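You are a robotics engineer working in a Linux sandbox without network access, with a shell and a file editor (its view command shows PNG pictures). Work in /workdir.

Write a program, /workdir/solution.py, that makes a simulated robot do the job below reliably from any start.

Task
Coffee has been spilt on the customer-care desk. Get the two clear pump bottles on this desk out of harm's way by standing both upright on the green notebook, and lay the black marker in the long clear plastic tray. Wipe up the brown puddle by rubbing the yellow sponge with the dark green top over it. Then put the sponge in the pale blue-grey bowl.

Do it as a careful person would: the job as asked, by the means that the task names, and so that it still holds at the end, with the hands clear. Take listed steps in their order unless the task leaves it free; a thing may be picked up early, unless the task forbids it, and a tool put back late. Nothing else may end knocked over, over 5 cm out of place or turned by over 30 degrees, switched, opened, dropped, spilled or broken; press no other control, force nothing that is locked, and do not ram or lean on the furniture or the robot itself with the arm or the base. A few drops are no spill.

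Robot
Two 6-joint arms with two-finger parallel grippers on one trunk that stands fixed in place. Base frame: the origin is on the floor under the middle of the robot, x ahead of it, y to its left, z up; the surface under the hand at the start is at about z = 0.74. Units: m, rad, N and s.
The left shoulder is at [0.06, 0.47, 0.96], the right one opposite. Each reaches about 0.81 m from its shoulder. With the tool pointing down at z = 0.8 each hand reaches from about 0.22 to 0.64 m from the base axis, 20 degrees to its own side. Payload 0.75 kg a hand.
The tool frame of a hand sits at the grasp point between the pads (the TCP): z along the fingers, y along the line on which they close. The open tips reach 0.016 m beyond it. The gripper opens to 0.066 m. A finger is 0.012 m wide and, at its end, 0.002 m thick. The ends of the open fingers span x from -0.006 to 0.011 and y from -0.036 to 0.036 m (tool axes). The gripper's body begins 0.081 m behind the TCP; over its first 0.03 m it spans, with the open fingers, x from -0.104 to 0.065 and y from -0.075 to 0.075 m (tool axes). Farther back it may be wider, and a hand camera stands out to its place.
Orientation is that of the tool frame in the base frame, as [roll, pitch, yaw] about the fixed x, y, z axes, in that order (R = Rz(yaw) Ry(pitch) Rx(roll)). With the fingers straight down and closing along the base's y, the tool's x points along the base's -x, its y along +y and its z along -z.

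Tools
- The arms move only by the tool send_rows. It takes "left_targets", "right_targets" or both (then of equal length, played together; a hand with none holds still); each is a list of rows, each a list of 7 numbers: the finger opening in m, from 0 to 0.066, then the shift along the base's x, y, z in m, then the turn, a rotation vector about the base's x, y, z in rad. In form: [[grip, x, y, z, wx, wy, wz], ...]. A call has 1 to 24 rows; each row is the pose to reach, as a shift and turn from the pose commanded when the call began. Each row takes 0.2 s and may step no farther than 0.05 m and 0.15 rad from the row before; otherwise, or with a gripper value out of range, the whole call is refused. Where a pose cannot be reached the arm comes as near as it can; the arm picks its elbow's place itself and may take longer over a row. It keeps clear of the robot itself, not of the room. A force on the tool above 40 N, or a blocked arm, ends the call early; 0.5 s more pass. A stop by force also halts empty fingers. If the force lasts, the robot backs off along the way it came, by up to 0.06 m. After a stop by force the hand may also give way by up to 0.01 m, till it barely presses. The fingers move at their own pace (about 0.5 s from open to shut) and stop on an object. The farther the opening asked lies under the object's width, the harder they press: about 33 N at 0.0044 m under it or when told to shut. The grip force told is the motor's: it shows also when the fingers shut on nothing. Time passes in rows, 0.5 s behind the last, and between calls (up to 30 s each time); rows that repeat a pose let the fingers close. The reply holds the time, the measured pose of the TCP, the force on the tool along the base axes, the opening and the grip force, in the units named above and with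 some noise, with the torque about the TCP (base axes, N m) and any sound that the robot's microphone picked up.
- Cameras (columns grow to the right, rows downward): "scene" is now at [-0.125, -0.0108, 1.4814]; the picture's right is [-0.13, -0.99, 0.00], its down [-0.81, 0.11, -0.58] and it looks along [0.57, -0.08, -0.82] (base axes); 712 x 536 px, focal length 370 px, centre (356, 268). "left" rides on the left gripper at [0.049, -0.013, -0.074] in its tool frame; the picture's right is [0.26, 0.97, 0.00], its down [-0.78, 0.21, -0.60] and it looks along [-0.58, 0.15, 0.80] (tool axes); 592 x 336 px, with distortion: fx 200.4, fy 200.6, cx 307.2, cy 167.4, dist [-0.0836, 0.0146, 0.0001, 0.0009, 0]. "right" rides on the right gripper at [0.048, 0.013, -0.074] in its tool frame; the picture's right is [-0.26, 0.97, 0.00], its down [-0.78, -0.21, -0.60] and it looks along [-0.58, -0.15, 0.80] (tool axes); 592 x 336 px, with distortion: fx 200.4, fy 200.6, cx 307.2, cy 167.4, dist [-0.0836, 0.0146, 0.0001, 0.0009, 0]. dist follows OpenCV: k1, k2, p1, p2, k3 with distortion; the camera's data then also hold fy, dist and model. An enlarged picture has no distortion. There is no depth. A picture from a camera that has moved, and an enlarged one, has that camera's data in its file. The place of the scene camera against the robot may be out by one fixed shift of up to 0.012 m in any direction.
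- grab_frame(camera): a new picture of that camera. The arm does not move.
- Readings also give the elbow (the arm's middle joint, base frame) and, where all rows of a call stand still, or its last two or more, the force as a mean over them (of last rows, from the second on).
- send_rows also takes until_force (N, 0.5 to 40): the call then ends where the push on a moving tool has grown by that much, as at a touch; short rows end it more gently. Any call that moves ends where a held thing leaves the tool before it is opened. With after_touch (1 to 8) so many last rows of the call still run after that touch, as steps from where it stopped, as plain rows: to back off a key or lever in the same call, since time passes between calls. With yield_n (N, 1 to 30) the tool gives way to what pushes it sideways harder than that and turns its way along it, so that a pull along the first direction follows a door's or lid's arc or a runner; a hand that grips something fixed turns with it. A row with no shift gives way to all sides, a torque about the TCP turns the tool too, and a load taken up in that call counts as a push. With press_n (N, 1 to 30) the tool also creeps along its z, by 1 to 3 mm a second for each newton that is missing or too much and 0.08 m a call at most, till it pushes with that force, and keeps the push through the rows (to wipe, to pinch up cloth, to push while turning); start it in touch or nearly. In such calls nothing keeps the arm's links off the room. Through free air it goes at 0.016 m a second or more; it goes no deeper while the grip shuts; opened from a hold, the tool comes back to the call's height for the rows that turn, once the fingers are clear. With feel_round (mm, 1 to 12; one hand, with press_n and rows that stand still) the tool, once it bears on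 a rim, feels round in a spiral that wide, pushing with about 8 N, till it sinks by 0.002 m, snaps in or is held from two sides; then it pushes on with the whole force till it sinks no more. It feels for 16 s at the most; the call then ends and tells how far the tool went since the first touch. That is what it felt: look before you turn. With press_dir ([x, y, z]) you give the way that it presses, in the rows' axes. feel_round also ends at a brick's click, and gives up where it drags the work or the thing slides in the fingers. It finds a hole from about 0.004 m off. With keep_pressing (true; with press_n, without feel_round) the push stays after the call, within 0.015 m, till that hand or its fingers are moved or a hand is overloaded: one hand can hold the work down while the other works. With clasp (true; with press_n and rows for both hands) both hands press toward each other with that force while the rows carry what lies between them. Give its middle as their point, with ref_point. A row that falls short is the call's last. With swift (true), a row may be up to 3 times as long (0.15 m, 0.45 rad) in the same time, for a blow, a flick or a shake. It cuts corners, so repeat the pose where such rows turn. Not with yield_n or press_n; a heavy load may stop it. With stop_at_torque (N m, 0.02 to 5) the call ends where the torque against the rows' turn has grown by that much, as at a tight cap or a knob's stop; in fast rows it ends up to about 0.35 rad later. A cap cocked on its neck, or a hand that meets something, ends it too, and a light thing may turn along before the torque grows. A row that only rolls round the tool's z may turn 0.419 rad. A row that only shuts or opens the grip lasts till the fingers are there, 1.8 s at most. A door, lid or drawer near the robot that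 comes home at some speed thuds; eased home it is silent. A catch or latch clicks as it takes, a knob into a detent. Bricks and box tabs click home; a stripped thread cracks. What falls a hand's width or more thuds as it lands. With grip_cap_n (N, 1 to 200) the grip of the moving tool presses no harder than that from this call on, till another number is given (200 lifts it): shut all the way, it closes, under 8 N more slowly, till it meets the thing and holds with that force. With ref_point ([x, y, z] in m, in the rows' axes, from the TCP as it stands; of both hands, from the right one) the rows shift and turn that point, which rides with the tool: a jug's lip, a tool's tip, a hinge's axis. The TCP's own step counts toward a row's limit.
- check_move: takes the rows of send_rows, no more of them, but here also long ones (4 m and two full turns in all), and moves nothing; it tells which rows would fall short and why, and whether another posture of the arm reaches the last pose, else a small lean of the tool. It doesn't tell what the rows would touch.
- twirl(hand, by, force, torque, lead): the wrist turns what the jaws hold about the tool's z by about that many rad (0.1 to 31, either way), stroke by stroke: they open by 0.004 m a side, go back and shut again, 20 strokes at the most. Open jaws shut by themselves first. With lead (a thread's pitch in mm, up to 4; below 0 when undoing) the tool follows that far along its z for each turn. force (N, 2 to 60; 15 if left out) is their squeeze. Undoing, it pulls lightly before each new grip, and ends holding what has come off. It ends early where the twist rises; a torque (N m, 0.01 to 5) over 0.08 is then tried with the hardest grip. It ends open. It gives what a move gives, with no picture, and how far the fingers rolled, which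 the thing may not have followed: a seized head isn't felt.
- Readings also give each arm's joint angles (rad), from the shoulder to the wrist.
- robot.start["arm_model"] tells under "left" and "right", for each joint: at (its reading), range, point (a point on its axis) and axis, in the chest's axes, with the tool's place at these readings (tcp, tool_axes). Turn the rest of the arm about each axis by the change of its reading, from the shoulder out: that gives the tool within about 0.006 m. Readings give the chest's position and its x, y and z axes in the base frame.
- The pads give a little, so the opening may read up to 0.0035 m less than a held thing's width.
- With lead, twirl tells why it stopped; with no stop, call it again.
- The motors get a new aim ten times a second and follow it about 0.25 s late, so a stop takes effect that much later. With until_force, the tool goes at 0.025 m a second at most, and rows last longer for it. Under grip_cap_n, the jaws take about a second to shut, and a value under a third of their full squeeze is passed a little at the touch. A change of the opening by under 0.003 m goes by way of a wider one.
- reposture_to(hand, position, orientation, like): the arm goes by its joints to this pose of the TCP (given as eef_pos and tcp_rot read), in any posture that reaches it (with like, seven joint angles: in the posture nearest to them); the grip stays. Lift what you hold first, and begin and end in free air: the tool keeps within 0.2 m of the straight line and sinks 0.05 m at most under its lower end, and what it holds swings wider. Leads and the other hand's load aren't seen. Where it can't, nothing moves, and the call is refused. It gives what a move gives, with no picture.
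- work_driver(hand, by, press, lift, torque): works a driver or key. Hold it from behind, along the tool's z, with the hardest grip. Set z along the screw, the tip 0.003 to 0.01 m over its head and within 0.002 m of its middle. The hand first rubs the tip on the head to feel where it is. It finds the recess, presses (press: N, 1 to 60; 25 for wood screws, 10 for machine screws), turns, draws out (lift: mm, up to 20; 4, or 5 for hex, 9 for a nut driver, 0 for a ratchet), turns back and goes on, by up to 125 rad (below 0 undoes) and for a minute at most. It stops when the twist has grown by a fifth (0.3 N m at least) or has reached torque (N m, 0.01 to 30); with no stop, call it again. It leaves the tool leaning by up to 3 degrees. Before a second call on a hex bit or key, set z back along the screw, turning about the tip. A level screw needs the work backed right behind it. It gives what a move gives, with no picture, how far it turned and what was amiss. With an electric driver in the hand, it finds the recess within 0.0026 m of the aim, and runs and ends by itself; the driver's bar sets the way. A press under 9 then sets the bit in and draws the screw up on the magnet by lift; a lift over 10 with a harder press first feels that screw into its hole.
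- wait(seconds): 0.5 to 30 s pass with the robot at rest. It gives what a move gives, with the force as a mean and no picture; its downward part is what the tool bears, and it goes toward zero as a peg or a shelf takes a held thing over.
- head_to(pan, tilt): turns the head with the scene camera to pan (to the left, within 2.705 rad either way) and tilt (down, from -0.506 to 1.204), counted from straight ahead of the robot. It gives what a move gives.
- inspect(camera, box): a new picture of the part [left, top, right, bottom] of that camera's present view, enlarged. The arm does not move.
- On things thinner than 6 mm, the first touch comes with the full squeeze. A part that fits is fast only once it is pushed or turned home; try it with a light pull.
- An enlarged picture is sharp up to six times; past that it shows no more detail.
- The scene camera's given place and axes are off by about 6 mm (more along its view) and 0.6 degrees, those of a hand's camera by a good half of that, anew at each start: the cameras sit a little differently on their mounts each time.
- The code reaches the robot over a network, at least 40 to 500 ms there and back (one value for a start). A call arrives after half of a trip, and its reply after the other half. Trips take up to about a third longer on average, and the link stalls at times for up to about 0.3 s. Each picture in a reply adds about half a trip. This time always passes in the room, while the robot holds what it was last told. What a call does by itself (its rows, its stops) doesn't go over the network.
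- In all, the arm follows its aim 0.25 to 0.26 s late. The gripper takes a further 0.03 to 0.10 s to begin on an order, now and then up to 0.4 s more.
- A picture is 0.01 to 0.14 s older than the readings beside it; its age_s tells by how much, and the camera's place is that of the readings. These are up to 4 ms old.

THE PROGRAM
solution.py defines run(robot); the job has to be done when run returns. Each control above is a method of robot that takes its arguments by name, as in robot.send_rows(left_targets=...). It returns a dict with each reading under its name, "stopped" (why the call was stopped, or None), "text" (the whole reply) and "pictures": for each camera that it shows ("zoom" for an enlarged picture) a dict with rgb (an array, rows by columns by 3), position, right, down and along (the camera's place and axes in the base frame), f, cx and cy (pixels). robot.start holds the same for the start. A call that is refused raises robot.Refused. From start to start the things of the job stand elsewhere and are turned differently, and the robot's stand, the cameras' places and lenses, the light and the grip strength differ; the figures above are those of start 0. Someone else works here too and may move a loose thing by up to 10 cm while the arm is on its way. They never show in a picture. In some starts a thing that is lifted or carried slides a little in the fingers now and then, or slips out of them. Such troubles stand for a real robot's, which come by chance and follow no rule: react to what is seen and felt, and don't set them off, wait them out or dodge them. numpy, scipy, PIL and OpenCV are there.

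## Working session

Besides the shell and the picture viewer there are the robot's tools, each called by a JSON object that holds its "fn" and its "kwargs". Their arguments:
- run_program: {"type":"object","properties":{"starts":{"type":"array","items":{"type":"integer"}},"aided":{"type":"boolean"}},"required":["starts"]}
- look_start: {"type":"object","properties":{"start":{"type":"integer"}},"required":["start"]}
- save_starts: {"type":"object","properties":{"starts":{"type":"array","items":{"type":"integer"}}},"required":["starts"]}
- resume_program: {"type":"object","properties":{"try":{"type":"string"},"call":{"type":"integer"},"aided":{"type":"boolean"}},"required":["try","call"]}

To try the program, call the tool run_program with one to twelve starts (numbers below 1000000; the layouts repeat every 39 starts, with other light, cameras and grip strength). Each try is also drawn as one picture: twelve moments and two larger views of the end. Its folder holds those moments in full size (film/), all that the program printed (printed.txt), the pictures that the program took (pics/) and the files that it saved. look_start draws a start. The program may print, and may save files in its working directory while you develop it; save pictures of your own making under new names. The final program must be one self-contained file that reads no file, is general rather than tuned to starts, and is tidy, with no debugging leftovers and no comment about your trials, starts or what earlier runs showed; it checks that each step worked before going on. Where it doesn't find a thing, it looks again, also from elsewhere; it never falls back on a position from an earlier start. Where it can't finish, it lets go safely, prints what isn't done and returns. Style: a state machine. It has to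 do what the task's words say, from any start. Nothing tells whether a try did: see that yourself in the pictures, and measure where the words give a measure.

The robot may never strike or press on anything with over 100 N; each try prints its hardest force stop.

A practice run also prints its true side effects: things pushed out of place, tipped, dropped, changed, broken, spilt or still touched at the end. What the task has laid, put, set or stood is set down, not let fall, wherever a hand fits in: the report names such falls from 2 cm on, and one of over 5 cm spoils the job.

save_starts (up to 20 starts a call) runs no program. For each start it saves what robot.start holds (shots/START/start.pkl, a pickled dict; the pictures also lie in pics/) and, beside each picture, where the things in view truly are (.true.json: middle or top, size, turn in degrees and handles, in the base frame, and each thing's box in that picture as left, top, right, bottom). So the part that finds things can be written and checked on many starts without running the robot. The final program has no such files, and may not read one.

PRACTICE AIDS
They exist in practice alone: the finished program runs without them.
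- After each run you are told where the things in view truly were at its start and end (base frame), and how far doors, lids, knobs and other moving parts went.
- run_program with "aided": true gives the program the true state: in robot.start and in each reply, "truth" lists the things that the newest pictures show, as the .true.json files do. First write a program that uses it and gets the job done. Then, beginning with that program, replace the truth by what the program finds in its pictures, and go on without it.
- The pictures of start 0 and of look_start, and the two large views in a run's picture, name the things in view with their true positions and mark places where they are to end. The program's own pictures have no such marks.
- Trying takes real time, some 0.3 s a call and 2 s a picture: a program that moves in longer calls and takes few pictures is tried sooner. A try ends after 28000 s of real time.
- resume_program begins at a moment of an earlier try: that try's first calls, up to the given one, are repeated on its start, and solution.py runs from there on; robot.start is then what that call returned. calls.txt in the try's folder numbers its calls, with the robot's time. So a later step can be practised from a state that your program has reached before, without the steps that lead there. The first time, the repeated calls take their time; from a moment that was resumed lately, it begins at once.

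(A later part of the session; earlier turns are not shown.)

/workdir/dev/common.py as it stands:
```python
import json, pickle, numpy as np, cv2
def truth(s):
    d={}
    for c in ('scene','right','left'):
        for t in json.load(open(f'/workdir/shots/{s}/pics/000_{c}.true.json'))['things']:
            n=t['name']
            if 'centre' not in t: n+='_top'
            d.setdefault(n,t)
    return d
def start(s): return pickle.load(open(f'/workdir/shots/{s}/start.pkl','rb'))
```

View /workdir/dev/m0.png

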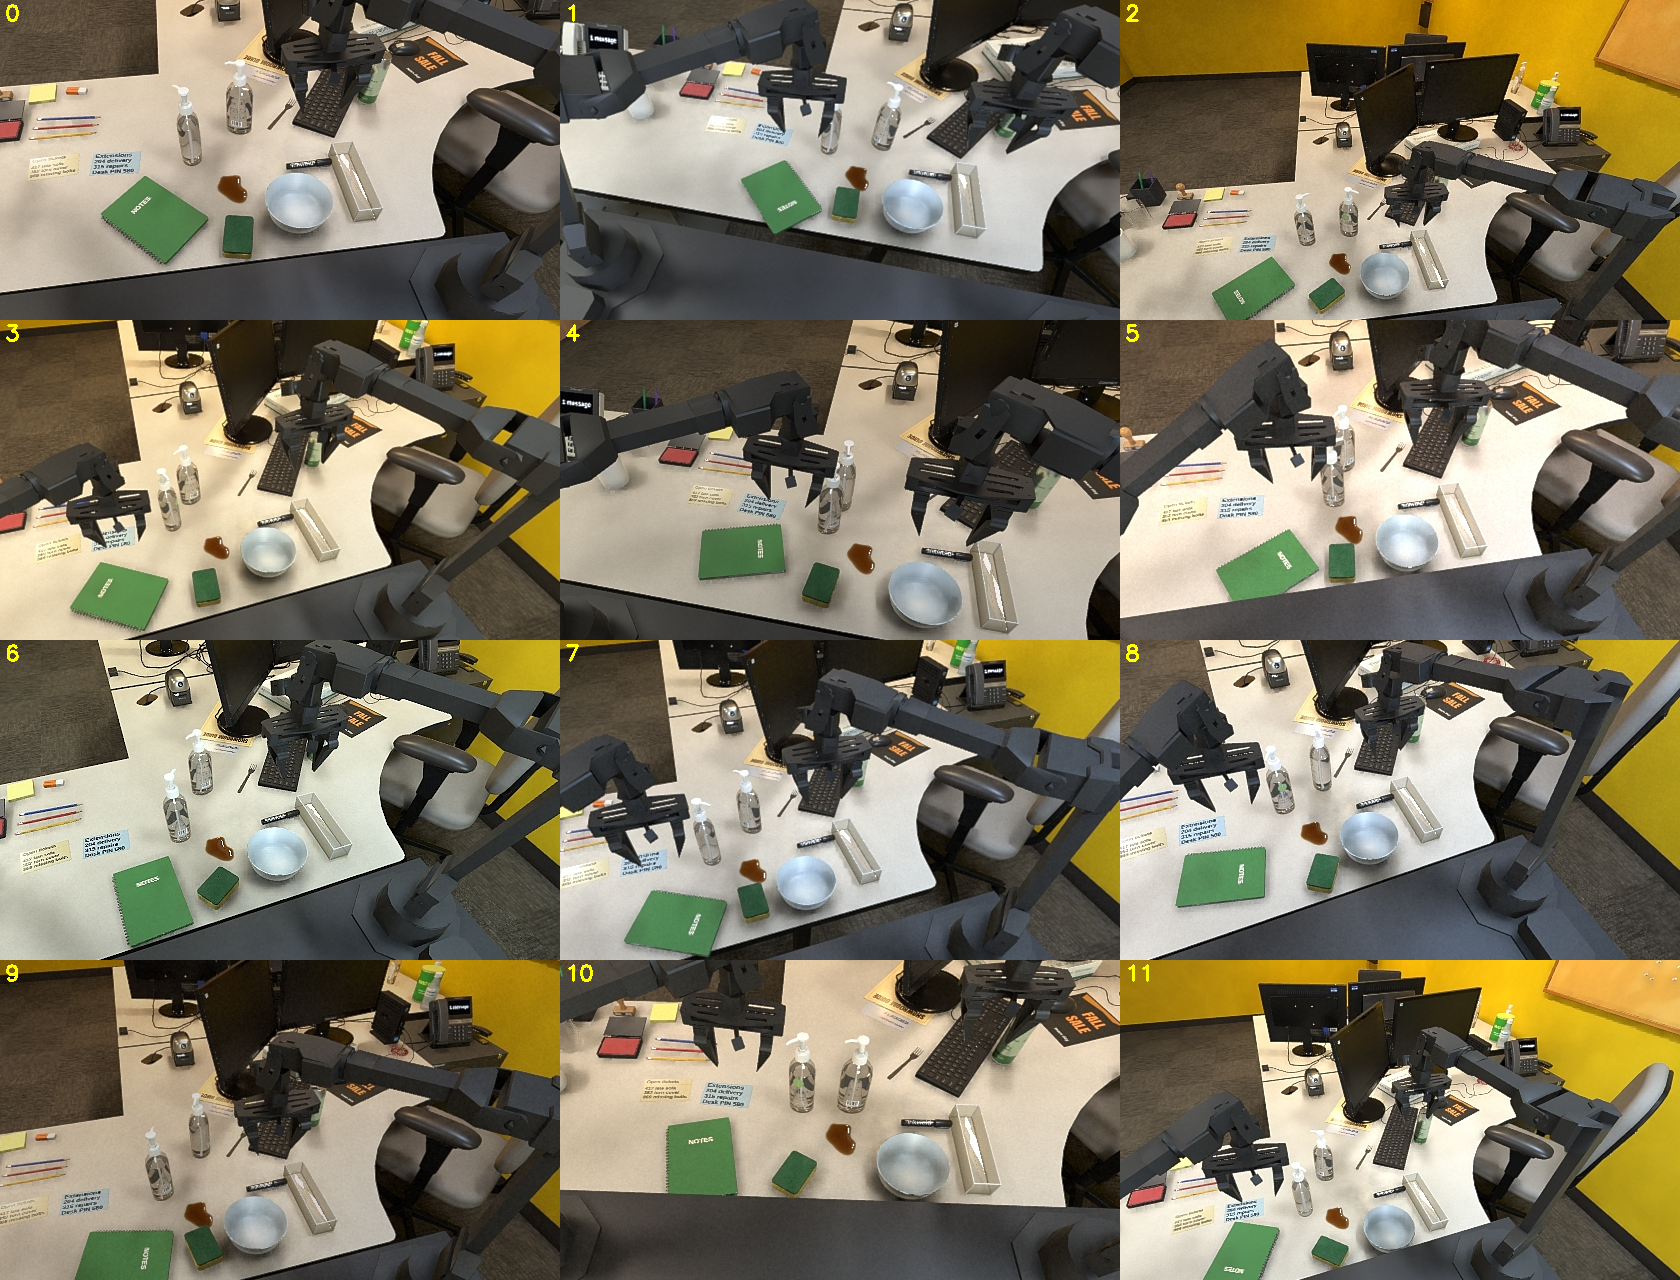

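```bash
cd /workdir/dev; python3 - <<'E'
from common import *
ims=[cv2.imread(f'../shots/{s}/pics/000_scene.png') for s in (29,36,26,19)]
cv2.imwrite('a.png',np.vstack([np.hstack(ims[:2]),np.hstack(ims[2:])]))
for s in (29,36):
    for k,v in truth(s).items():
        if 'key' not in k: print(s,v)
E
```

```text
29 {'name': 'front sanitizer bottle', 'centre': [0.365, 0.398, 0.835], 'size': [0.062, 0.051, 0.19], 'yaw': 164.0, 'tilt': 0, 'foot_top_z': [0.74, 0.929], 'box': [302, 235, 328, 294]}
29 {'name': 'notebook', 'centre': [0.202, 0.321, 0.746], 'size': [0.155, 0.21, 0.013], 'yaw': -35.0, 'tilt': 0, 'foot_top_z': [0.74, 0.753], 'box': [275, 299, 356, 355]}
29 {'name': 'back sanitizer bottle', 'centre': [0.574, 0.409, 0.831], 'size': [0.072, 0.056, 0.182], 'yaw': -80.0, 'tilt': 0, 'foot_top_z': [0.74, 0.921], 'box': [335, 192, 358, 246]}
29 {'name': 'marker', 'centre': [0.539, 0.139, 0.749], 'size': [0.017, 0.017, 0.106], 'yaw': -135.0, 'tilt': 89, 'foot_top_z': [0.737, 0.762], 'box': [407, 271, 421, 280]}
29 {'name': 'acrylic pen tray', 'top': [0.554, 0.016, 0.743], 'size': [0.204, 0.048], 'yaw': -135.0}
29 {'name': 'sponge', 'centre': [0.269, 0.184, 0.756], 'corners': [[0.258, 0.131, 0.743], [0.322, 0.194, 0.743], [0.279, 0.237, 0.743], [0.216, 0.173, 0.769]], 'top_z': 0.772, 'box': [355, 318, 393, 362]}
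29 {'name': 'plastic bowl', 'centre': [0.399, 0.093, 0.768], 'size': [0.156, 0.152, 0.056], 'yaw': -68.0, 'tilt': 0, 'foot_top_z': [0.74, 0.796], 'box': [396, 281, 459, 336]}
29 {'name': 'front sanitizer bottle pump', 'centre': [0.369, 0.4, 0.95], 'handles': [[0.366, 0.398, 0.961]], 'moves': 'slides', 'axis': [0.0, 0.0, -1.0], 'now': -0.0, 'shut_open': [0.0, 0.013], 'box': [305, 220, 315, 239]}
29 {'name': 'back sanitizer bottle pump', 'centre': [0.575, 0.405, 0.942], 'handles': [[0.574, 0.409, 0.953]], 'moves': 'slides', 'axis': [0.0, 0.0, -1.0], 'now': -0.0, 'shut_open': [0.0, 0.013], 'box': [341, 182, 359, 195]}
29 {'name': 'acrylic pen tray', 'centre': [0.554, 0.016, 0.764], 'size': [0.215, 0.058, 0.048], 'yaw': -135.0, 'tilt': 0, 'foot_top_z': [0.74, 0.788], 'box': [440, 248, 499, 314]}
29 {'name': 'extension card', 'centre': [0.247, 0.545, 0.74], 'size': [0.127, 0.076, 0.0], 'yaw': -49.0, 'tilt': 0, 'foot_top_z': [0.74, 0.74], 'box': [226, 284, 275, 309]}
29 {'name': 'marker cap', 'centre': [0.572, 0.105, 0.75], 'size': [0.023, 0.022, 0.04], 'yaw': -135.0, 'tilt': 89, 'foot_top_z': [0.735, 0.765]}
29 {'name': 'ticket card', 'centre': [0.141, 0.665, 0.74], 'size': [0.127, 0.076, 0.0], 'yaw': -42.0, 'tilt': 0, 'foot_top_z': [0.74, 0.74], 'box': [164, 300, 192, 329]}
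29 {'name': 'pencil', 'centre': [0.227, 0.735, 0.743], 'size': [0.008, 0.007, 0.182], 'yaw': -135.0, 'tilt': 90, 'foot_top_z': [0.74, 0.747], 'box': [166, 272, 225, 288]}
36 {'name': 'front sanitizer bottle', 'centre': [0.547, 0.309, 0.835], 'size': [0.062, 0.051, 0.19], 'yaw': 172.0, 'tilt': 0, 'foot_top_z': [0.74, 0.929], 'box': [325, 148, 346, 206]}
36 {'name': 'notebook', 'centre': [0.341, 0.455, 0.746], 'size': [0.155, 0.21, 0.013], 'yaw': -121.0, 'tilt': 0, 'foot_top_z': [0.74, 0.753], 'box': [221, 205, 311, 272]}
36 {'name': 'back sanitizer bottle', 'centre': [0.644, 0.239, 0.831], 'size': [0.072, 0.056, 0.182], 'yaw': 161.0, 'tilt': 0, 'foot_top_z': [0.74, 0.921], 'box': [358, 135, 379, 190]}
36 {'name': 'marker', 'centre': [0.48, 0.017, 0.749], 'size': [0.017, 0.017, 0.106], 'yaw': -180.0, 'tilt': 89, 'foot_top_z': [0.737, 0.762], 'box': [406, 232, 434, 241]}
36 {'name': 'acrylic pen tray', 'top': [0.403, -0.08, 0.743], 'size': [0.204, 0.048], 'yaw': -180.0}
36 {'name': 'sponge', 'centre': [0.281, 0.262, 0.756], 'corners': [[0.252, 0.217, 0.757], [0.334, 0.252, 0.769], [0.31, 0.307, 0.743], [0.228, 0.272, 0.743]], 'top_z': 0.772, 'box': [307, 250, 333, 287]}
36 {'name': 'plastic bowl', 'centre': [0.34, 0.07, 0.768], 'size': [0.156, 0.152, 0.056], 'yaw': 59.0, 'tilt': 0, 'foot_top_z': [0.74, 0.796], 'box': [366, 237, 427, 291]}
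36 {'name': 'front sanitizer bottle pump', 'centre': [0.55, 0.312, 0.95], 'handles': [[0.547, 0.309, 0.961]], 'moves': 'slides', 'axis': [0.0, 0.0, -1.0], 'now': -0.0, 'shut_open': [0.0, 0.013], 'box': [328, 133, 338, 151]}
36 {'name': 'acrylic pen tray', 'centre': [0.403, -0.08, 0.764], 'size': [0.215, 0.058, 0.048], 'yaw': -180.0, 'tilt': 0, 'foot_top_z': [0.74, 0.788], 'box': [436, 228, 474, 304]}
36 {'name': 'marker cap', 'centre': [0.479, -0.03, 0.75], 'size': [0.023, 0.022, 0.04], 'yaw': -180.0, 'tilt': 89, 'foot_top_z': [0.735, 0.765]}
36 {'name': 'back sanitizer bottle pump', 'centre': [0.64, 0.24, 0.942], 'handles': [[0.644, 0.239, 0.953]], 'moves': 'slides', 'axis': [0.0, 0.0, -1.0], 'now': -0.0, 'shut_open': [0.0, 0.013], 'box': [362, 123, 374, 137]}
```

View /workdir/dev/a.png

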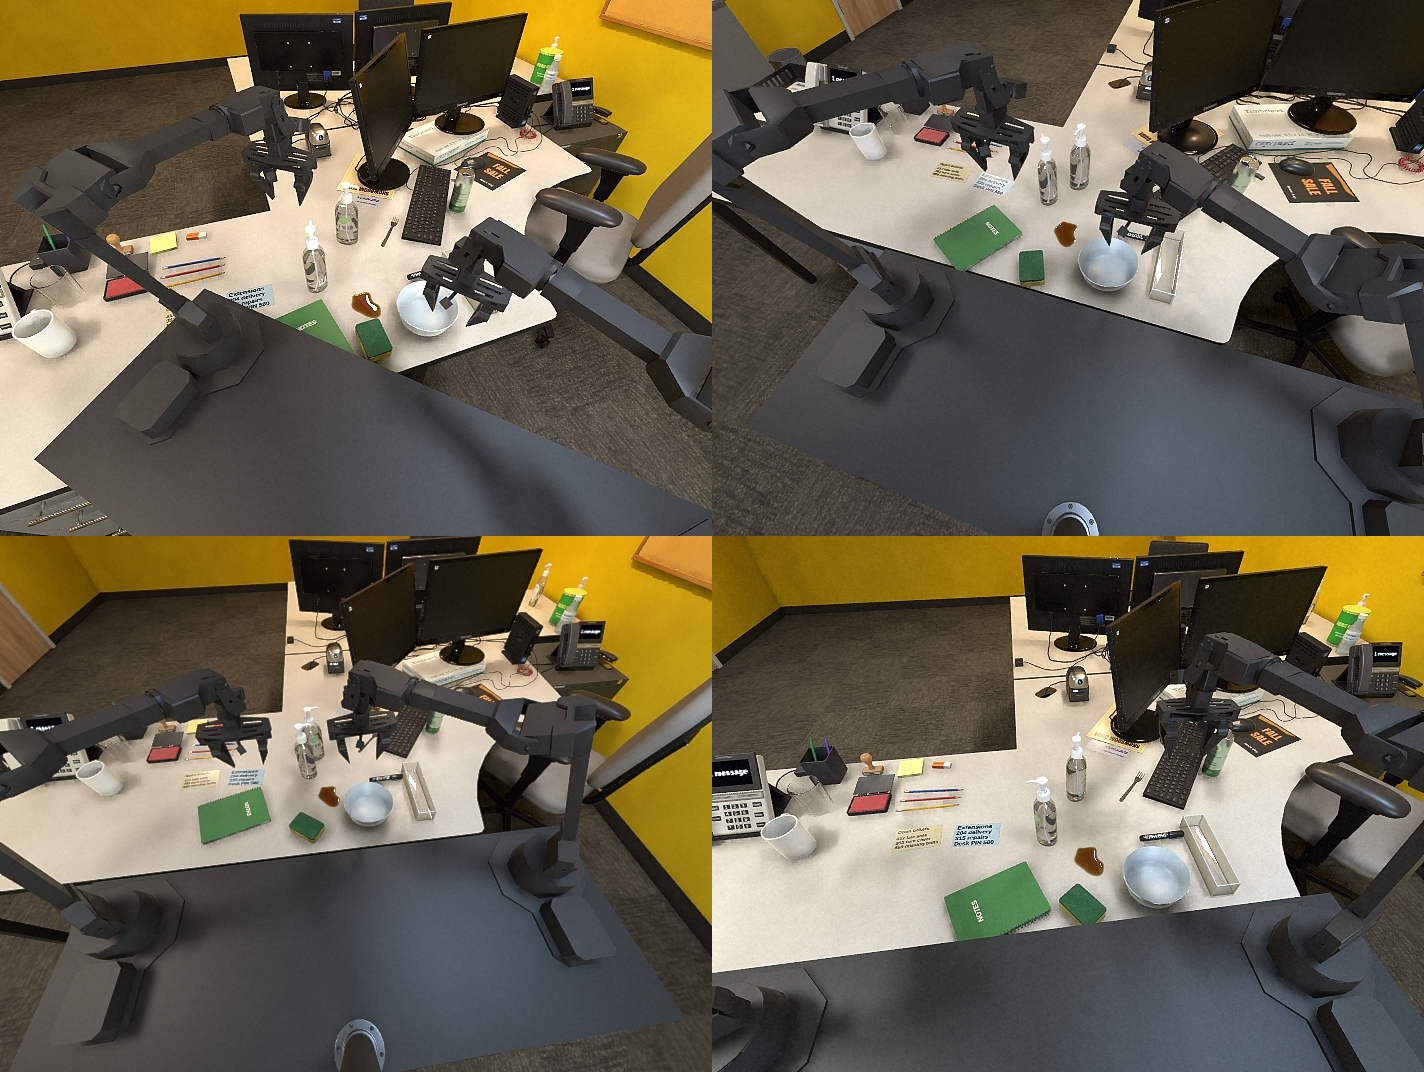

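```bash
cd /workdir; cat > solution.py <<'E'
import numpy as np, time, pickle, os
def run(robot):
    print(os.getcwd(), [a for a in dir(robot) if not a.startswith('_')])
    log=[]
    def rec(n,r):
        log.append((n,{k:(v if k!='pictures' else {c:dict(p) for c,p in v.items()}) for k,v in r.items()}))
        print('==',n,round(time.time()-t0,1),list(r.keys()),{c:(p['rgb'].shape,p['f'],p['cx'],p['cy'],p['along']) for c,p in r.get('pictures',{}).items()})
        print(r['text'])
    t0=time.time()
    rec('z1',robot.inspect(camera='scene',box=[270,110,400,230]))
    rec('z2',robot.inspect(camera='scene',box=[380,190,510,300]))
    rec('z3',robot.inspect(camera='scene',box=[215,220,390,330]))
    rec('z4',robot.inspect(camera='scene',box=[385,60,525,180]))
    rec('z5',robot.inspect(camera='right',box=[180,20,440,260]))
    rec('z6',robot.inspect(camera='left',box=[0,0,592,336]))
    rec('chk',robot.check_move(right_targets=[[0.066,0.5,0,0,0,0,0]]))
    rec('mv',robot.send_rows(right_targets=[[0.03,0,0,0.01*i,0,0,0] for i in range(1,4)]))
    rec('head',robot.head_to(pan=0,tilt=0.9))
    rec('wait',robot.wait(seconds=0.5))
    rec('grab',robot.grab_frame(camera='scene'))
    pickle.dump(log,open('log.pkl','wb'))
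E
```

```text
(no output)
```

{"fn": "run_program", "kwargs": {"starts": [0], "aided": true}}

```text
start 0: the program ran to its end; ended at 4 s after 11 calls; force stops 0; side effects: sponge was laid on the spill, not wiped over it; picture: runs/003_start0/film.png
truly, at the start (base frame, m): front sanitizer bottle middle [0.547, 0.009, 0.835], turned 172.0 degrees; notebook middle [0.369, 0.113, 0.746], turned -45.0 degrees; back sanitizer bottle middle [0.643, -0.13, 0.831], turned 67.0 degrees; marker middle [0.48, -0.283, 0.749], turned -180.0 degrees; acrylic pen tray top [0.402, -0.38, 0.743], turned 180.0 degrees; sponge middle [0.285, -0.076, 0.756]; plastic bowl middle [0.342, -0.224, 0.768], turned -165.0 degrees; mug middle [0.59, 0.68, 0.787], turned 20.0 degrees; front sanitizer bottle pump middle [0.55, 0.011, 0.95], slid to -0.0 (shut 0.0, open 0.013); back sanitizer bottle pump middle [0.644, -0.126, 0.942], slid to -0.0 (shut 0.0, open 0.013); acrylic pen tray middle [0.402, -0.38, 0.764], turned 180.0 degrees; marker cap middle [0.479, -0.331, 0.75], turned -180.0 degrees; coaching phone speaker key middle [0.641, 0.781, 0.78], slid to 0.0 (shut 0.0, open 0.002); coaching phone mute key middle [0.659, 0.781, 0.801], slid to 0.0 (shut 0.0, open 0.002); coaching phone hold key middle [0.677, 0.781, 0.823], slid to 0.0 (shut 0.0, open 0.002); coaching phone hash key middle [0.641, 0.815, 0.78], slid to 0.0 (shut 0.0, open 0.002)
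truly, at the end (base frame, m): front sanitizer bottle middle [0.547, 0.009, 0.835], turned 172.0 degrees; notebook middle [0.369, 0.113, 0.746], turned -45.0 degrees; back sanitizer bottle middle [0.643, -0.13, 0.831], turned 67.0 degrees; marker middle [0.48, -0.283, 0.749], turned -180.0 degrees; acrylic pen tray top [0.402, -0.38, 0.743], turned 180.0 degrees; sponge middle [0.285, -0.076, 0.756]; plastic bowl middle [0.342, -0.224, 0.768], turned -165.0 degrees; mug middle [0.59, 0.68, 0.787], turned 20.0 degrees; front sanitizer bottle pump middle [0.55, 0.011, 0.95], slid to -0.0 (shut 0.0, open 0.013); back sanitizer bottle pump middle [0.644, -0.126, 0.942], slid to -0.0 (shut 0.0, open 0.013); coaching phone speaker key middle [0.641, 0.781, 0.78], slid to 0.0 (shut 0.0, open 0.002); coaching phone mute key middle [0.659, 0.781, 0.801], slid to 0.0 (shut 0.0, open 0.002); coaching phone hold key middle [0.677, 0.781, 0.823], slid to 0.0 (shut 0.0, open 0.002); acrylic pen tray middle [0.402, -0.38, 0.764], turned 180.0 degrees; marker cap middle [0.479, -0.331, 0.75], turned -180.0 degrees; coaching phone hash key middle [0.641, 0.815, 0.78], slid to 0.0 (shut 0.0, open 0.002)
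truly, parts that move: front sanitizer bottle pump slides from 0 (shut) to 13 (open) mm: -0 at the start, -0 to -0 on the way, -0 at the end; back sanitizer bottle pump slides from 0 (shut) to 13 (open) mm: -0 at the start, -0 to -0 on the way, -0 at the end; coaching phone speaker key slides from 0 (shut) to 2 (open) mm: 0 at the start, 0 to 0 on the way, 0 at the end; coaching phone mute key slides from 0 (shut) to 2 (open) mm: 0 at the start, 0 to 0 on the way, 0 at the end; coaching phone hold key slides from 0 (shut) to 2 (open) mm: 0 at the start, 0 to 0 on the way, 0 at the end; coaching phone hash key slides from 0 (shut) to 2 (open) mm: 0 at the start, 0 to 0 on the way, 0 at the end
left_wrist_torque', 'left_finger_gap', 'left_gripper_force', 'left_joint angles', 'left_elbow', 'right_eef_pos', 'right_tcp_rot', 'right_ft_force', 'right_wrist_torque', 'right_finger_gap', 'right_gripper_force', 'right_joint angles', 'right_elbow', 'chest position', 'chest axes', 'head pan, tilt', 'truth', 'pictures'] {}
time: 2.9
left_eef_pos: [0.3767, 0.6477, 1.0033]
left_tcp_rot: [-3.124, -0.03, -3.14]
left_ft_force: [-0.4, -1.1, -0.3]
left_wrist_torque: [0.01, 0.16, 0.02]
left_finger_gap: 0.0659
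left_gripper_force: 0.1
left_joint angles: [-0.513, 0.051, 0.0, 1.7, 0.002, 1.426, -0.511]
left_elbow: [0.125, 0.507, 1.257]
right_eef_pos: [0.3493, -0.2287, 1.0961]
right_tcp_rot: [-3.136, -0.005, 3.141]
right_ft_force: [-10.5, -10.3, -8.9]
right_wrist_torque: [0.31, -0.16, 0.02]
right_finger_gap: 0.03
right_gripper_force: 0.0
right_joint angles: [0.695, 0.073, 0.0, 1.361, 0.0, 1.716, 0.693]
right_elbow: [0.1218, -0.4179, 1.2551]
chest position: [-0.0, -0.0, 0.9599]
chest axes: [[1.0, 0.0, 0.0], [0.0, 1.0, 0.0], [0.0, 0.0, 1.0]]
head pan, tilt: [0.0, 0.901]
== wait 15.7 ['stopped', 'text', 'time', 'left_eef_pos', 'left_tcp_rot', 'left_ft_force', 'left_mean force', 'left_wrist_torque', 'left_finger_gap', 'left_gripper_force', 'left_joint angles', 'left_elbow', 'right_eef_pos', 'right_tcp_rot', 'right_ft_force', 'right_mean force', 'right_wrist_torque', 'right_finger_gap', 'right_gripper_force', 'right_joint angles', 'right_elbow', 'chest position', 'chest axes', 'head pan, tilt', 'truth', 'pictures'] {}
time: 4.0
left_eef_pos: [0.3767, 0.6478, 1.0033]
left_tcp_rot: [-3.124, -0.03, -3.14]
left_ft_force: [-0.3, -0.9, 0.8]
left_mean force: [-0.57, -0.77, 0.24]
left_wrist_torque: [0.0, 0.16, 0.02]
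left_finger_gap: 0.0659
left_gripper_force: 0.1
left_joint angles: [-0.513, 0.051, 0.0, 1.7, 0.002, 1.426, -0.511]
left_elbow: [0.125, 0.507, 1.257]
right_eef_pos: [0.3494, -0.2286, 1.0963]
right_tcp_rot: [-3.136, -0.005, 3.141]
right_ft_force: [-9.7, -8.8, -8.8]
right_mean force: [-10.75, -9.61, -9.83]
right_wrist_torque: [0.26, -0.13, 0.08]
right_finger_gap: 0.03
right_gripper_force: 0.0
right_joint angles: [0.695, 0.073, 0.0, 1.361, 0.0, 1.716, 0.693]
right_elbow: [0.1218, -0.4179, 1.2551]
chest position: [-0.0, -0.0, 0.9599]
chest axes: [[1.0, 0.0, 0.0], [0.0, 1.0, 0.0], [0.0, 0.0, 1.0]]
head pan, tilt: [0.0, 0.901]
== grab 17.4 ['stopped', 'text', 'taken', 'truth', 'pictures'] {'scene': ((536, 712, 3), 369.9, 356.0, 268.0, array([ 0.6209,  0.    , -0.7839]))}
taken
```

```bash
cd /workdir; ls -R runs/003_start0; cat runs/003_start0/calls.txt; grep -v '^left_\|^chest' runs/003_start0/printed.txt | cut -c1-500 | head -40
```

```text
runs/003_start0:
calls.txt
film
film.png
log.pkl
pics
printed.txt
solution.py

runs/003_start0/film:
00_0s.png
01_0s.png
02_0s.png
03_4s.png
04_4s.png
05_4s.png
06_4s.png
07_4s.png
08_4s.png
09_4s.png
10_4s.png
11_4s.png

runs/003_start0/pics:
000_left.json
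000_left.png
000_right.json
000_right.png
000_scene.json
000_scene.png
001_zoom.json
001_zoom.png
002_zoom.json
002_zoom.png
003_zoom.json
003_zoom.png
004_zoom.json
004_zoom.png
005_zoom.json
005_zoom.png
006_zoom.json
006_zoom.png
011_scene.json
011_scene.png
1 0.1 s inspect
2 0.2 s inspect
3 0.3 s inspect
4 0.3 s inspect
5 0.4 s inspect
6 0.5 s inspect
7 0.6 s check_move
8 1.8 s send_rows
9 2.9 s head_to
10 4.0 s wait
11 4.0 s grab_frame
/workdir/runs/003_start0 ['Refused', 'start']
== z1 2.4 ['stopped', 'text', '4.47 times; it has an f, cx and cy of its own', 'truth', 'pictures'] {'zoom': ((536, 712, 3), 1652.1, 449.8, 705.7, array([ 0.5727, -0.0756, -0.8163]))}
4.47 times; it has an f, cx and cy of its own
== z2 3.6 ['stopped', 'text', '4.87 times; it has an f, cx and cy of its own', 'truth', 'pictures'] {'zoom': ((536, 712, 3), 1802.3, -77.7, 380.1, array([ 0.5727, -0.0756, -0.8163]))}
4.87 times; it has an f, cx and cy of its own
== z3 4.7 ['stopped', 'text', '4.07 times; it has an f, cx and cy of its own', 'truth', 'pictures'] {'zoom': ((536, 712, 3), 1504.9, 573.7, 239.5, array([ 0.5727, -0.0756, -0.8163]))}
4.07 times; it has an f, cx and cy of its own
== z4 6.1 ['stopped', 'text', '4.47 times; it has an f, cx and cy of its own', 'truth', 'pictures'] {'zoom': ((536, 712, 3), 1652.1, -86.2, 929.1, array([ 0.5727, -0.0756, -0.8163]))}
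4.47 times; it has an f, cx and cy of its own
== z5 7.5 ['stopped', 'text', '1.30 times; it has an f, cx and cy of its own', 'truth', 'pictures'] {'zoom': ((335, 592, 3), 261.0, 292.4, 207.5, array([ 0.5676, -0.1575, -0.8081]))}
1.30 times; it has an f, cx and cy of its own
== z6 8.6 ['stopped', 'text', '0.88 times; it has an f, cx and cy of its own', 'truth', 'pictures'] {'zoom': ((335, 592, 3), 176.5, 308.8, 166.7, array([ 0.5536,  0.1372, -0.8214]))}
0.88 times; it has an f, cx and cy of its own
== chk 9.0 ['stopped', 'text', 'right hand would fall short', 'truth', 'pictures'] {}
right hand would fall short: row 1 (row 1: the arm is stretched; short by 0.328 m and 0.0 rad; no clear posture reaches the last pose from here)
== mv 11.4 ['stopped', 'text', 'time', 'left_eef_pos', 'left_tcp_rot', 'left_ft_force', 'left_wrist_torque', 'left_finger_gap', 'left_gripper_force', 'left_joint angles', 'left_elbow', 'right_eef_pos', 'right_tcp_rot', 'right_ft_force', 'right_wrist_torque', 'right_finger_gap', 'right_gripper_force', 'right_joint angles', 'right_elbow', "right joints allow a turn about the tool's z of", 'chest position', 'chest axes', 'head pan, tilt', 'truth', 'pictures'] {}
time: 1.8
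right_eef_pos: [0.3491, -0.2289, 1.0952]
right_tcp_rot: [-3.136, -0.007, 3.141]
right_ft_force: [-11.7, -9.9, -10.2]
right_wrist_torque: [0.26, -0.19, 0.01]
right_finger_gap: 0.03
right_gripper_force: 0.1
right_joint angles: [0.695, 0.072, 0.0, 1.365, 0.0, 1.714, 0.693]
right_elbow: [0.1218, -0.4179, 1.2551]
right joints allow a turn about the tool's z of: [2.269, -3.665]
head pan, tilt: [-0.131, 0.955]
== head 13.8 ['stopped', 'text', 'time', 'left_eef_pos', 'left_tcp_rot', 'left_ft_force', 'left_wrist_torque', 'left_finger_gap', 'left_gripper_force', 'left_joint angles', 'left_elbow', 'right_eef_pos', 'right_tcp_rot', 'right_ft_force', 'right_wrist_torque', 'right_finger_gap', 'right_gripper_force', 'right_joint angles', 'right_elbow', 'chest position', 'chest axes', 'head pan, tilt', 'truth', 'pictures'] {}
time: 2.9
right_eef_pos: [0.3493, -0.2287, 1.0961]
right_tcp_rot: [-3.136, -0.005, 3.141]
right_ft_force: [-10.5, -10.3, -8.9]
right_wrist_torque: [0.31, -0.16, 0.02]
right_finger_gap: 0.03
right_gripper_force: 0.0
right_joint angles: [0.695, 0.073, 0.0, 1.361, 0.0, 1.716, 0.693]
right_elbow: [0.1218, -0.4179, 1.2551]
head pan, tilt: [0.0, 0.901]
== wait 15.7 ['stopped', 'text', 'time', 'left_eef_pos', 'left_tcp_rot', 'left_ft_force', 'left_mean force', 'left_wrist_torque', 'left_finger_gap', 'left_gripper_force', 'left_joint angles', 'left_elbow', 'right_eef_pos', 'right_tcp_rot', 'right_ft_force', 'right_mean force', 'right_wrist_torque', 'right_finger_gap', 'right_gripper_force', 'right_joint angles', 'right_elbow', 'chest position', 'chest axes', 'head pan, tilt', 'truth', 'pictures'] {}
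time: 4.0
```

```bash
cd /workdir/dev; cat > mont.py <<'E'
import sys,cv2,numpy as np
def mont(files,out,cols=2,scale=1.0):
    ims=[cv2.imread(f) if isinstance(f,str) else f for f in files]
    ims=[cv2.resize(i,None,fx=scale,fy=scale,interpolation=cv2.INTER_AREA) for i in ims]
    h=max(i.shape[0] for i in ims); w=max(i.shape[1] for i in ims)
    rows=(len(ims)+cols-1)//cols
    M=np.zeros((rows*h,cols*w,3),np.uint8)
    for k,i in enumerate(ims):
        M[k//cols*h:k//cols*h+i.shape[0],k%cols*w:k%cols*w+i.shape[1]]=i
        if isinstance(files[k],str): cv2.putText(M,'/'.join(files[k].split('/')[-3::2]),(k%cols*w+3,k//cols*h+12),0,0.4,(0,255,255),1)
    cv2.imwrite(out,M)
if __name__=='__main__':
    mont(sys.argv[3:],'/workdir/dev/a.png',int(sys.argv[1]),float(sys.argv[2]))
E
python3 mont.py 2 1 ../runs/003_start0/pics/00[1-6]_zoom.png
```

```text
(no output)
```

View /workdir/dev/a.png

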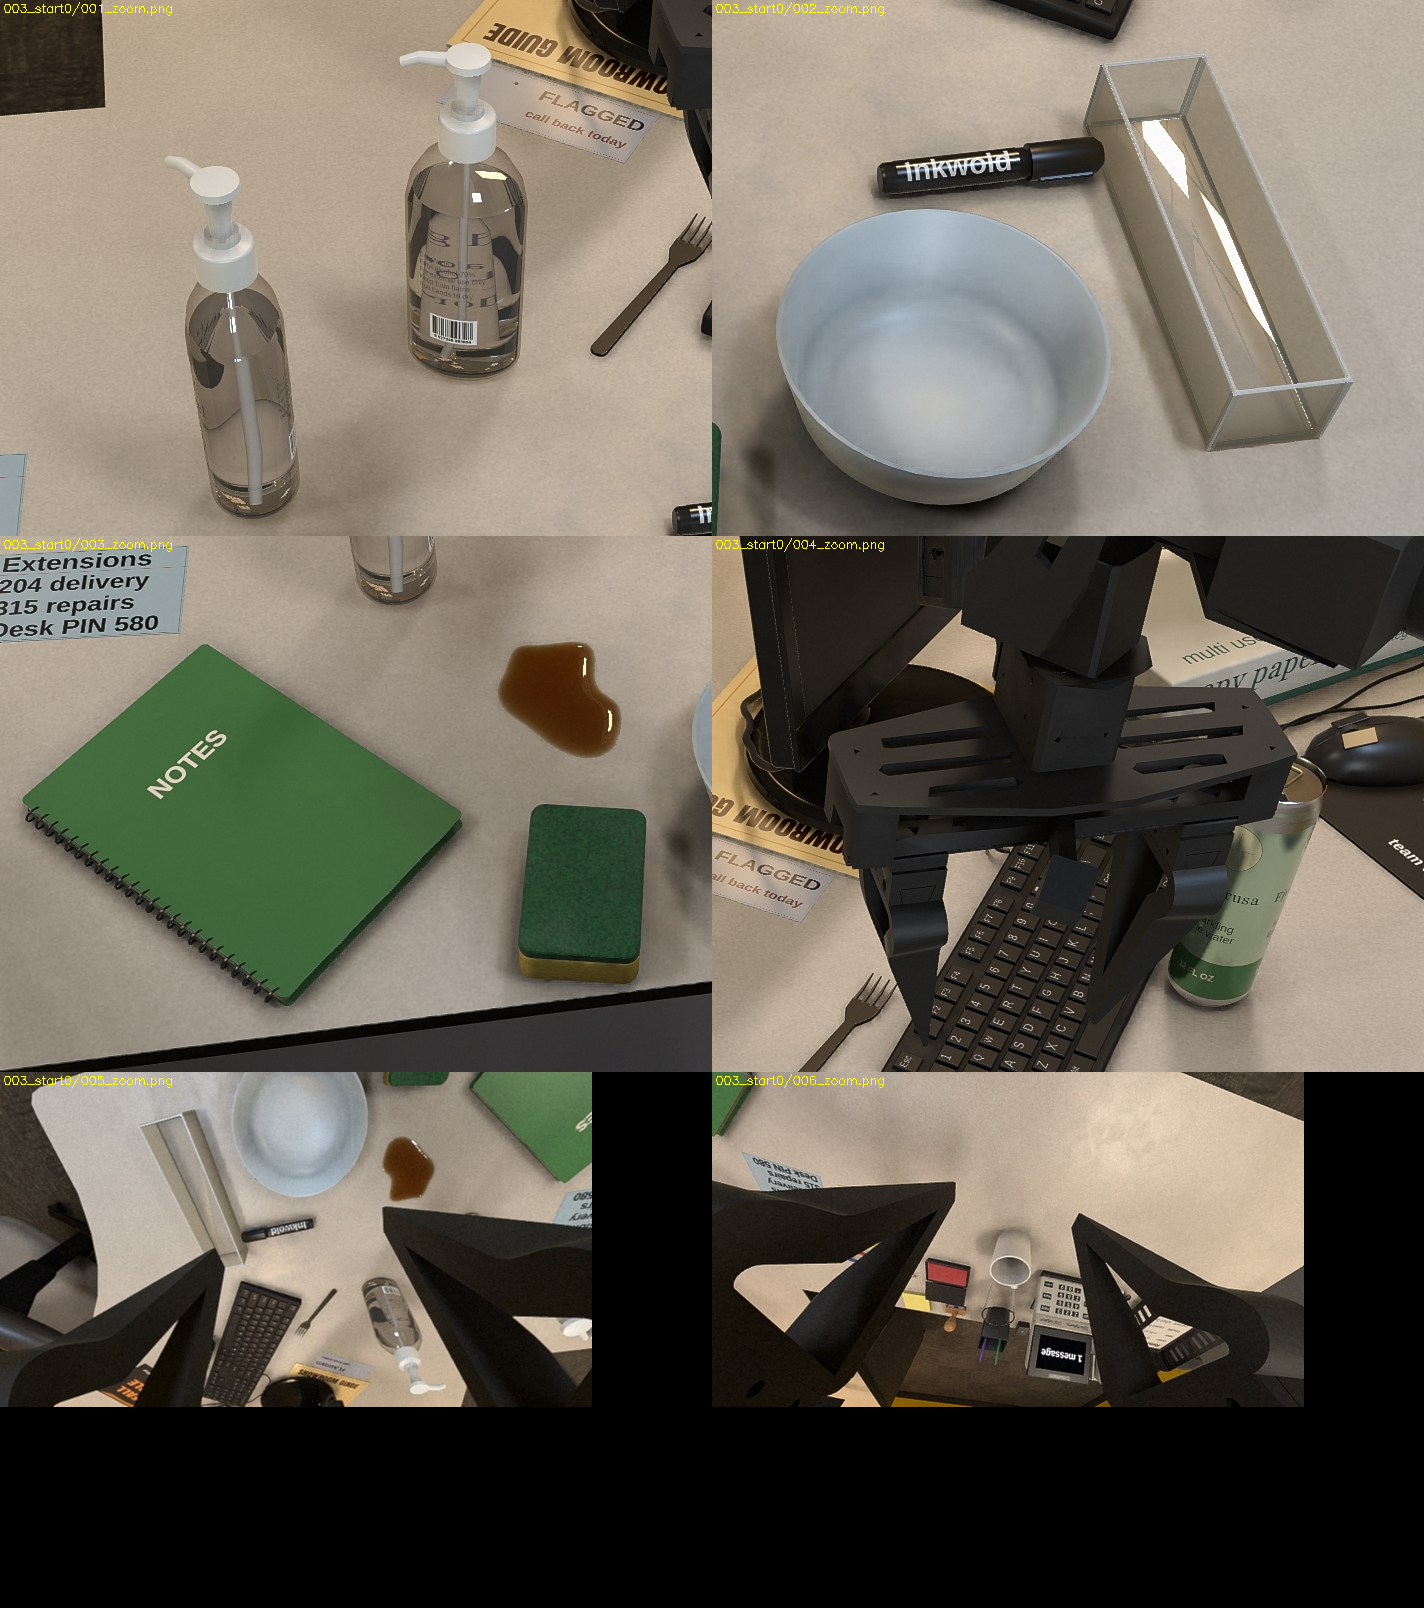

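```bash
cd /workdir/dev; cat > base0.py <<'E'
import numpy as np, cv2, pickle
from scipy.spatial.transform import Rotation as Rot
from scipy.optimize import least_squares
UP=np.array([0,0,1.0])
def rotv(v): return Rot.from_rotvec(v).as_matrix()
def vrot(R): return Rot.from_matrix(R).as_rotvec()
def tool_axes(heading,pitch,roll=0.0):
    """fingers point along heading, pitch below level, camera underneath; then roll about tool z"""
    down=np.diag([-1.0,1.0,-1.0])
    return rotv([0,0,heading])@rotv([0,pitch-np.pi/2,0])@down@rotv([0,0,roll])
class Chain:
    def __init__(s,start,side):
        m=start['arm_model'][side]; c=np.array([0,0,start['chest position'][2]])
        s.at=np.array(m['at']); s.lim=np.array(m['range']); s.pt=np.array(m['point'])+c; s.ax=np.array(m['axis'])
        s.tcp=np.array(m['tcp'])+c; s.R=Rot.from_matrix(np.array(m['tool_axes']).T).as_matrix()
    def fk(s,q):
        R=np.eye(3); t=np.zeros(3); P=[];A=[]
        for i in range(7):
            P.append(R@s.pt[i]+t); A.append(R@s.ax[i])
            r=rotv(s.ax[i]*(q[i]-s.at[i])); t=t+R@(s.pt[i]-r@s.pt[i]); R=R@r
        return R@s.tcp+t,R@s.R,np.array(P),np.array(A)
class Arm:
    def __init__(s,robot,side):
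        s.robot=robot; s.side=side; s.r=robot.start; s.grip=0.066
        s.sh=np.array([0.06,0.47 if side=='left' else -0.47,0.96])
    def g(s,k): return np.array(s.r[s.side+'_'+k])
    @property
    def p(s): return s.g('eef_pos')
    @property
    def R(s): return Rot.from_euler('xyz',s.g('tcp_rot')).as_matrix()
    def heading(s,p): return np.arctan2(p[1]-s.sh[1],p[0]-s.sh[0])
    def send(s,rows,**k):
        s.r=s.robot.send_rows(**{s.side+'_targets':[[float(x) for x in r] for r in rows]},**k)
        if s.r['stopped']: print('STOP',s.r['stopped'])
        return s.r['stopped']
    def shift(s,d,w=(0,0,0),step=0.03,**k):
        d=np.array(d,float);w=np.array(w,float)
        n=int(max(1,np.ceil(np.linalg.norm(d)/step),np.ceil(np.linalg.norm(w)/0.12)))
        left=n
        while left:
            m=min(24,left); left-=m
            st=s.send([[s.grip,*(d*i/n),*(w*i/n)] for i in range(1,m+1)],**k)
            if st: return st
    def move(s,p,R=None,**k):
        return s.shift(np.array(p)-s.p,(0,0,0) if R is None else vrot(R@s.R.T),**k)
    def jaws(s,g,**k):
        s.grip=g; return s.send([[g,0,0,0,0,0,0]]*2,**k)
    def show(s,n=''):
        print(n,s.side,'t',s.r['time'],'p',s.p,'rpy',s.g('tcp_rot'),'F',s.g('ft_force'),'T',s.g('wrist_torque'),'gap',s.g('finger_gap'),s.g('gripper_force'),'q',s.g('joint angles'),[l for l in s.r['text'].split('\n') if not l.startswith(('left','right','chest','head','time'))])
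def plain(r): return {k:(v if k!='pictures' else {c:dict(p) for c,p in v.items()}) for k,v in r.items()}
def proj(c,P):
    d=np.asarray(P,float)-c['position']; z=d@c['along']
    return np.stack([c['cx']+c['f']*(d@c['right'])/z,c['cy']+c['f']*(d@c['down'])/z],-1)
E
cat > e1.py <<'E'
def run(robot):
    log=[('start',plain(robot.start))]
    A={s:Arm(robot,s) for s in ('left','right')}
    def park(a):
        sg=np.sign(a.sh[1]); a.move([a.p[0],a.p[1],max(1.05,a.p[2])]); a.move([0.33,sg*0.52,1.08],tool_axes(0,np.pi/2)); a.show('park')
    for a in A.values(): park(a)
    robot.head_to(pan=0,tilt=0.87)
    r=robot.grab_frame(camera='scene'); sc=r['pictures']['scene']; log.append(('scene',plain(r)))
    def zoom(p,k):
        u,v=proj(sc,p); w,h=356/k,268/k
        return robot.inspect(camera='scene',box=[int(u-w),int(v-h),int(u+w),int(v+h)])
    for p in ([0.45,0.25,0.76],[0.45,-0.2,0.76]):
        log.append(('map',plain(zoom(p,900/sc['f']))))
    for side,a in A.items():
        if side=='right':
            L=[([0.35,-0.25,0.95],90,0),([0.3,-0.08,0.92],90,0),([0.3,-0.08,0.92],90,60),([0.3,-0.08,0.92],90,-60),([0.3,-0.08,0.92],90,140),([0.4,-0.08,0.86],90,0),([0.48,-0.28,0.9],90,-70),([0.35,-0.05,0.92],65,0),([0.35,0.0,0.92],45,170),([0.35,0.13,0.92],45,170),([0.3,-0.2,0.9],60,0)]
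        else:
            L=[([0.3,0.25,0.95],90,0),([0.3,0.05,0.92],90,0),([0.3,0.05,0.92],90,-60),([0.3,0.05,0.92],90,-140),([0.3,-0.05,0.86],80,0),([0.3,0.2,0.92],60,0),([0.35,-0.1,0.92],45,-170)]
        for p,pi,ro in L:
            h=a.heading(p)
            if abs(ro)>100: a.move(p,tool_axes(h,np.radians(pi),np.radians(ro/2)))
            elif abs(a.g('joint angles')[6])>2: a.move(p,a.R@rotv([0,0,-np.sign(last)*1.3]))
            last=ro
            R=tool_axes(h,np.radians(pi),np.radians(ro))
            a.move(p,R); print('err',a.p-p,np.degrees(vrot(a.R@R.T)).round(1)); a.r=robot.wait(seconds=0.5); a.show()
            log.append(('pose',side,plain(a.r),plain(robot.grab_frame(camera=side)),plain(zoom(a.p-0.05*a.R[:,2],1400/sc['f']))))
        if abs(a.g('joint angles')[6])>2: a.move(a.p,a.R@rotv([0,0,-np.sign(last)*1.5]))
        park(a)
    pickle.dump(log,open('log.pkl','wb'))
E
cat base0.py e1.py > ../solution.py
```

```text
(no output)
```

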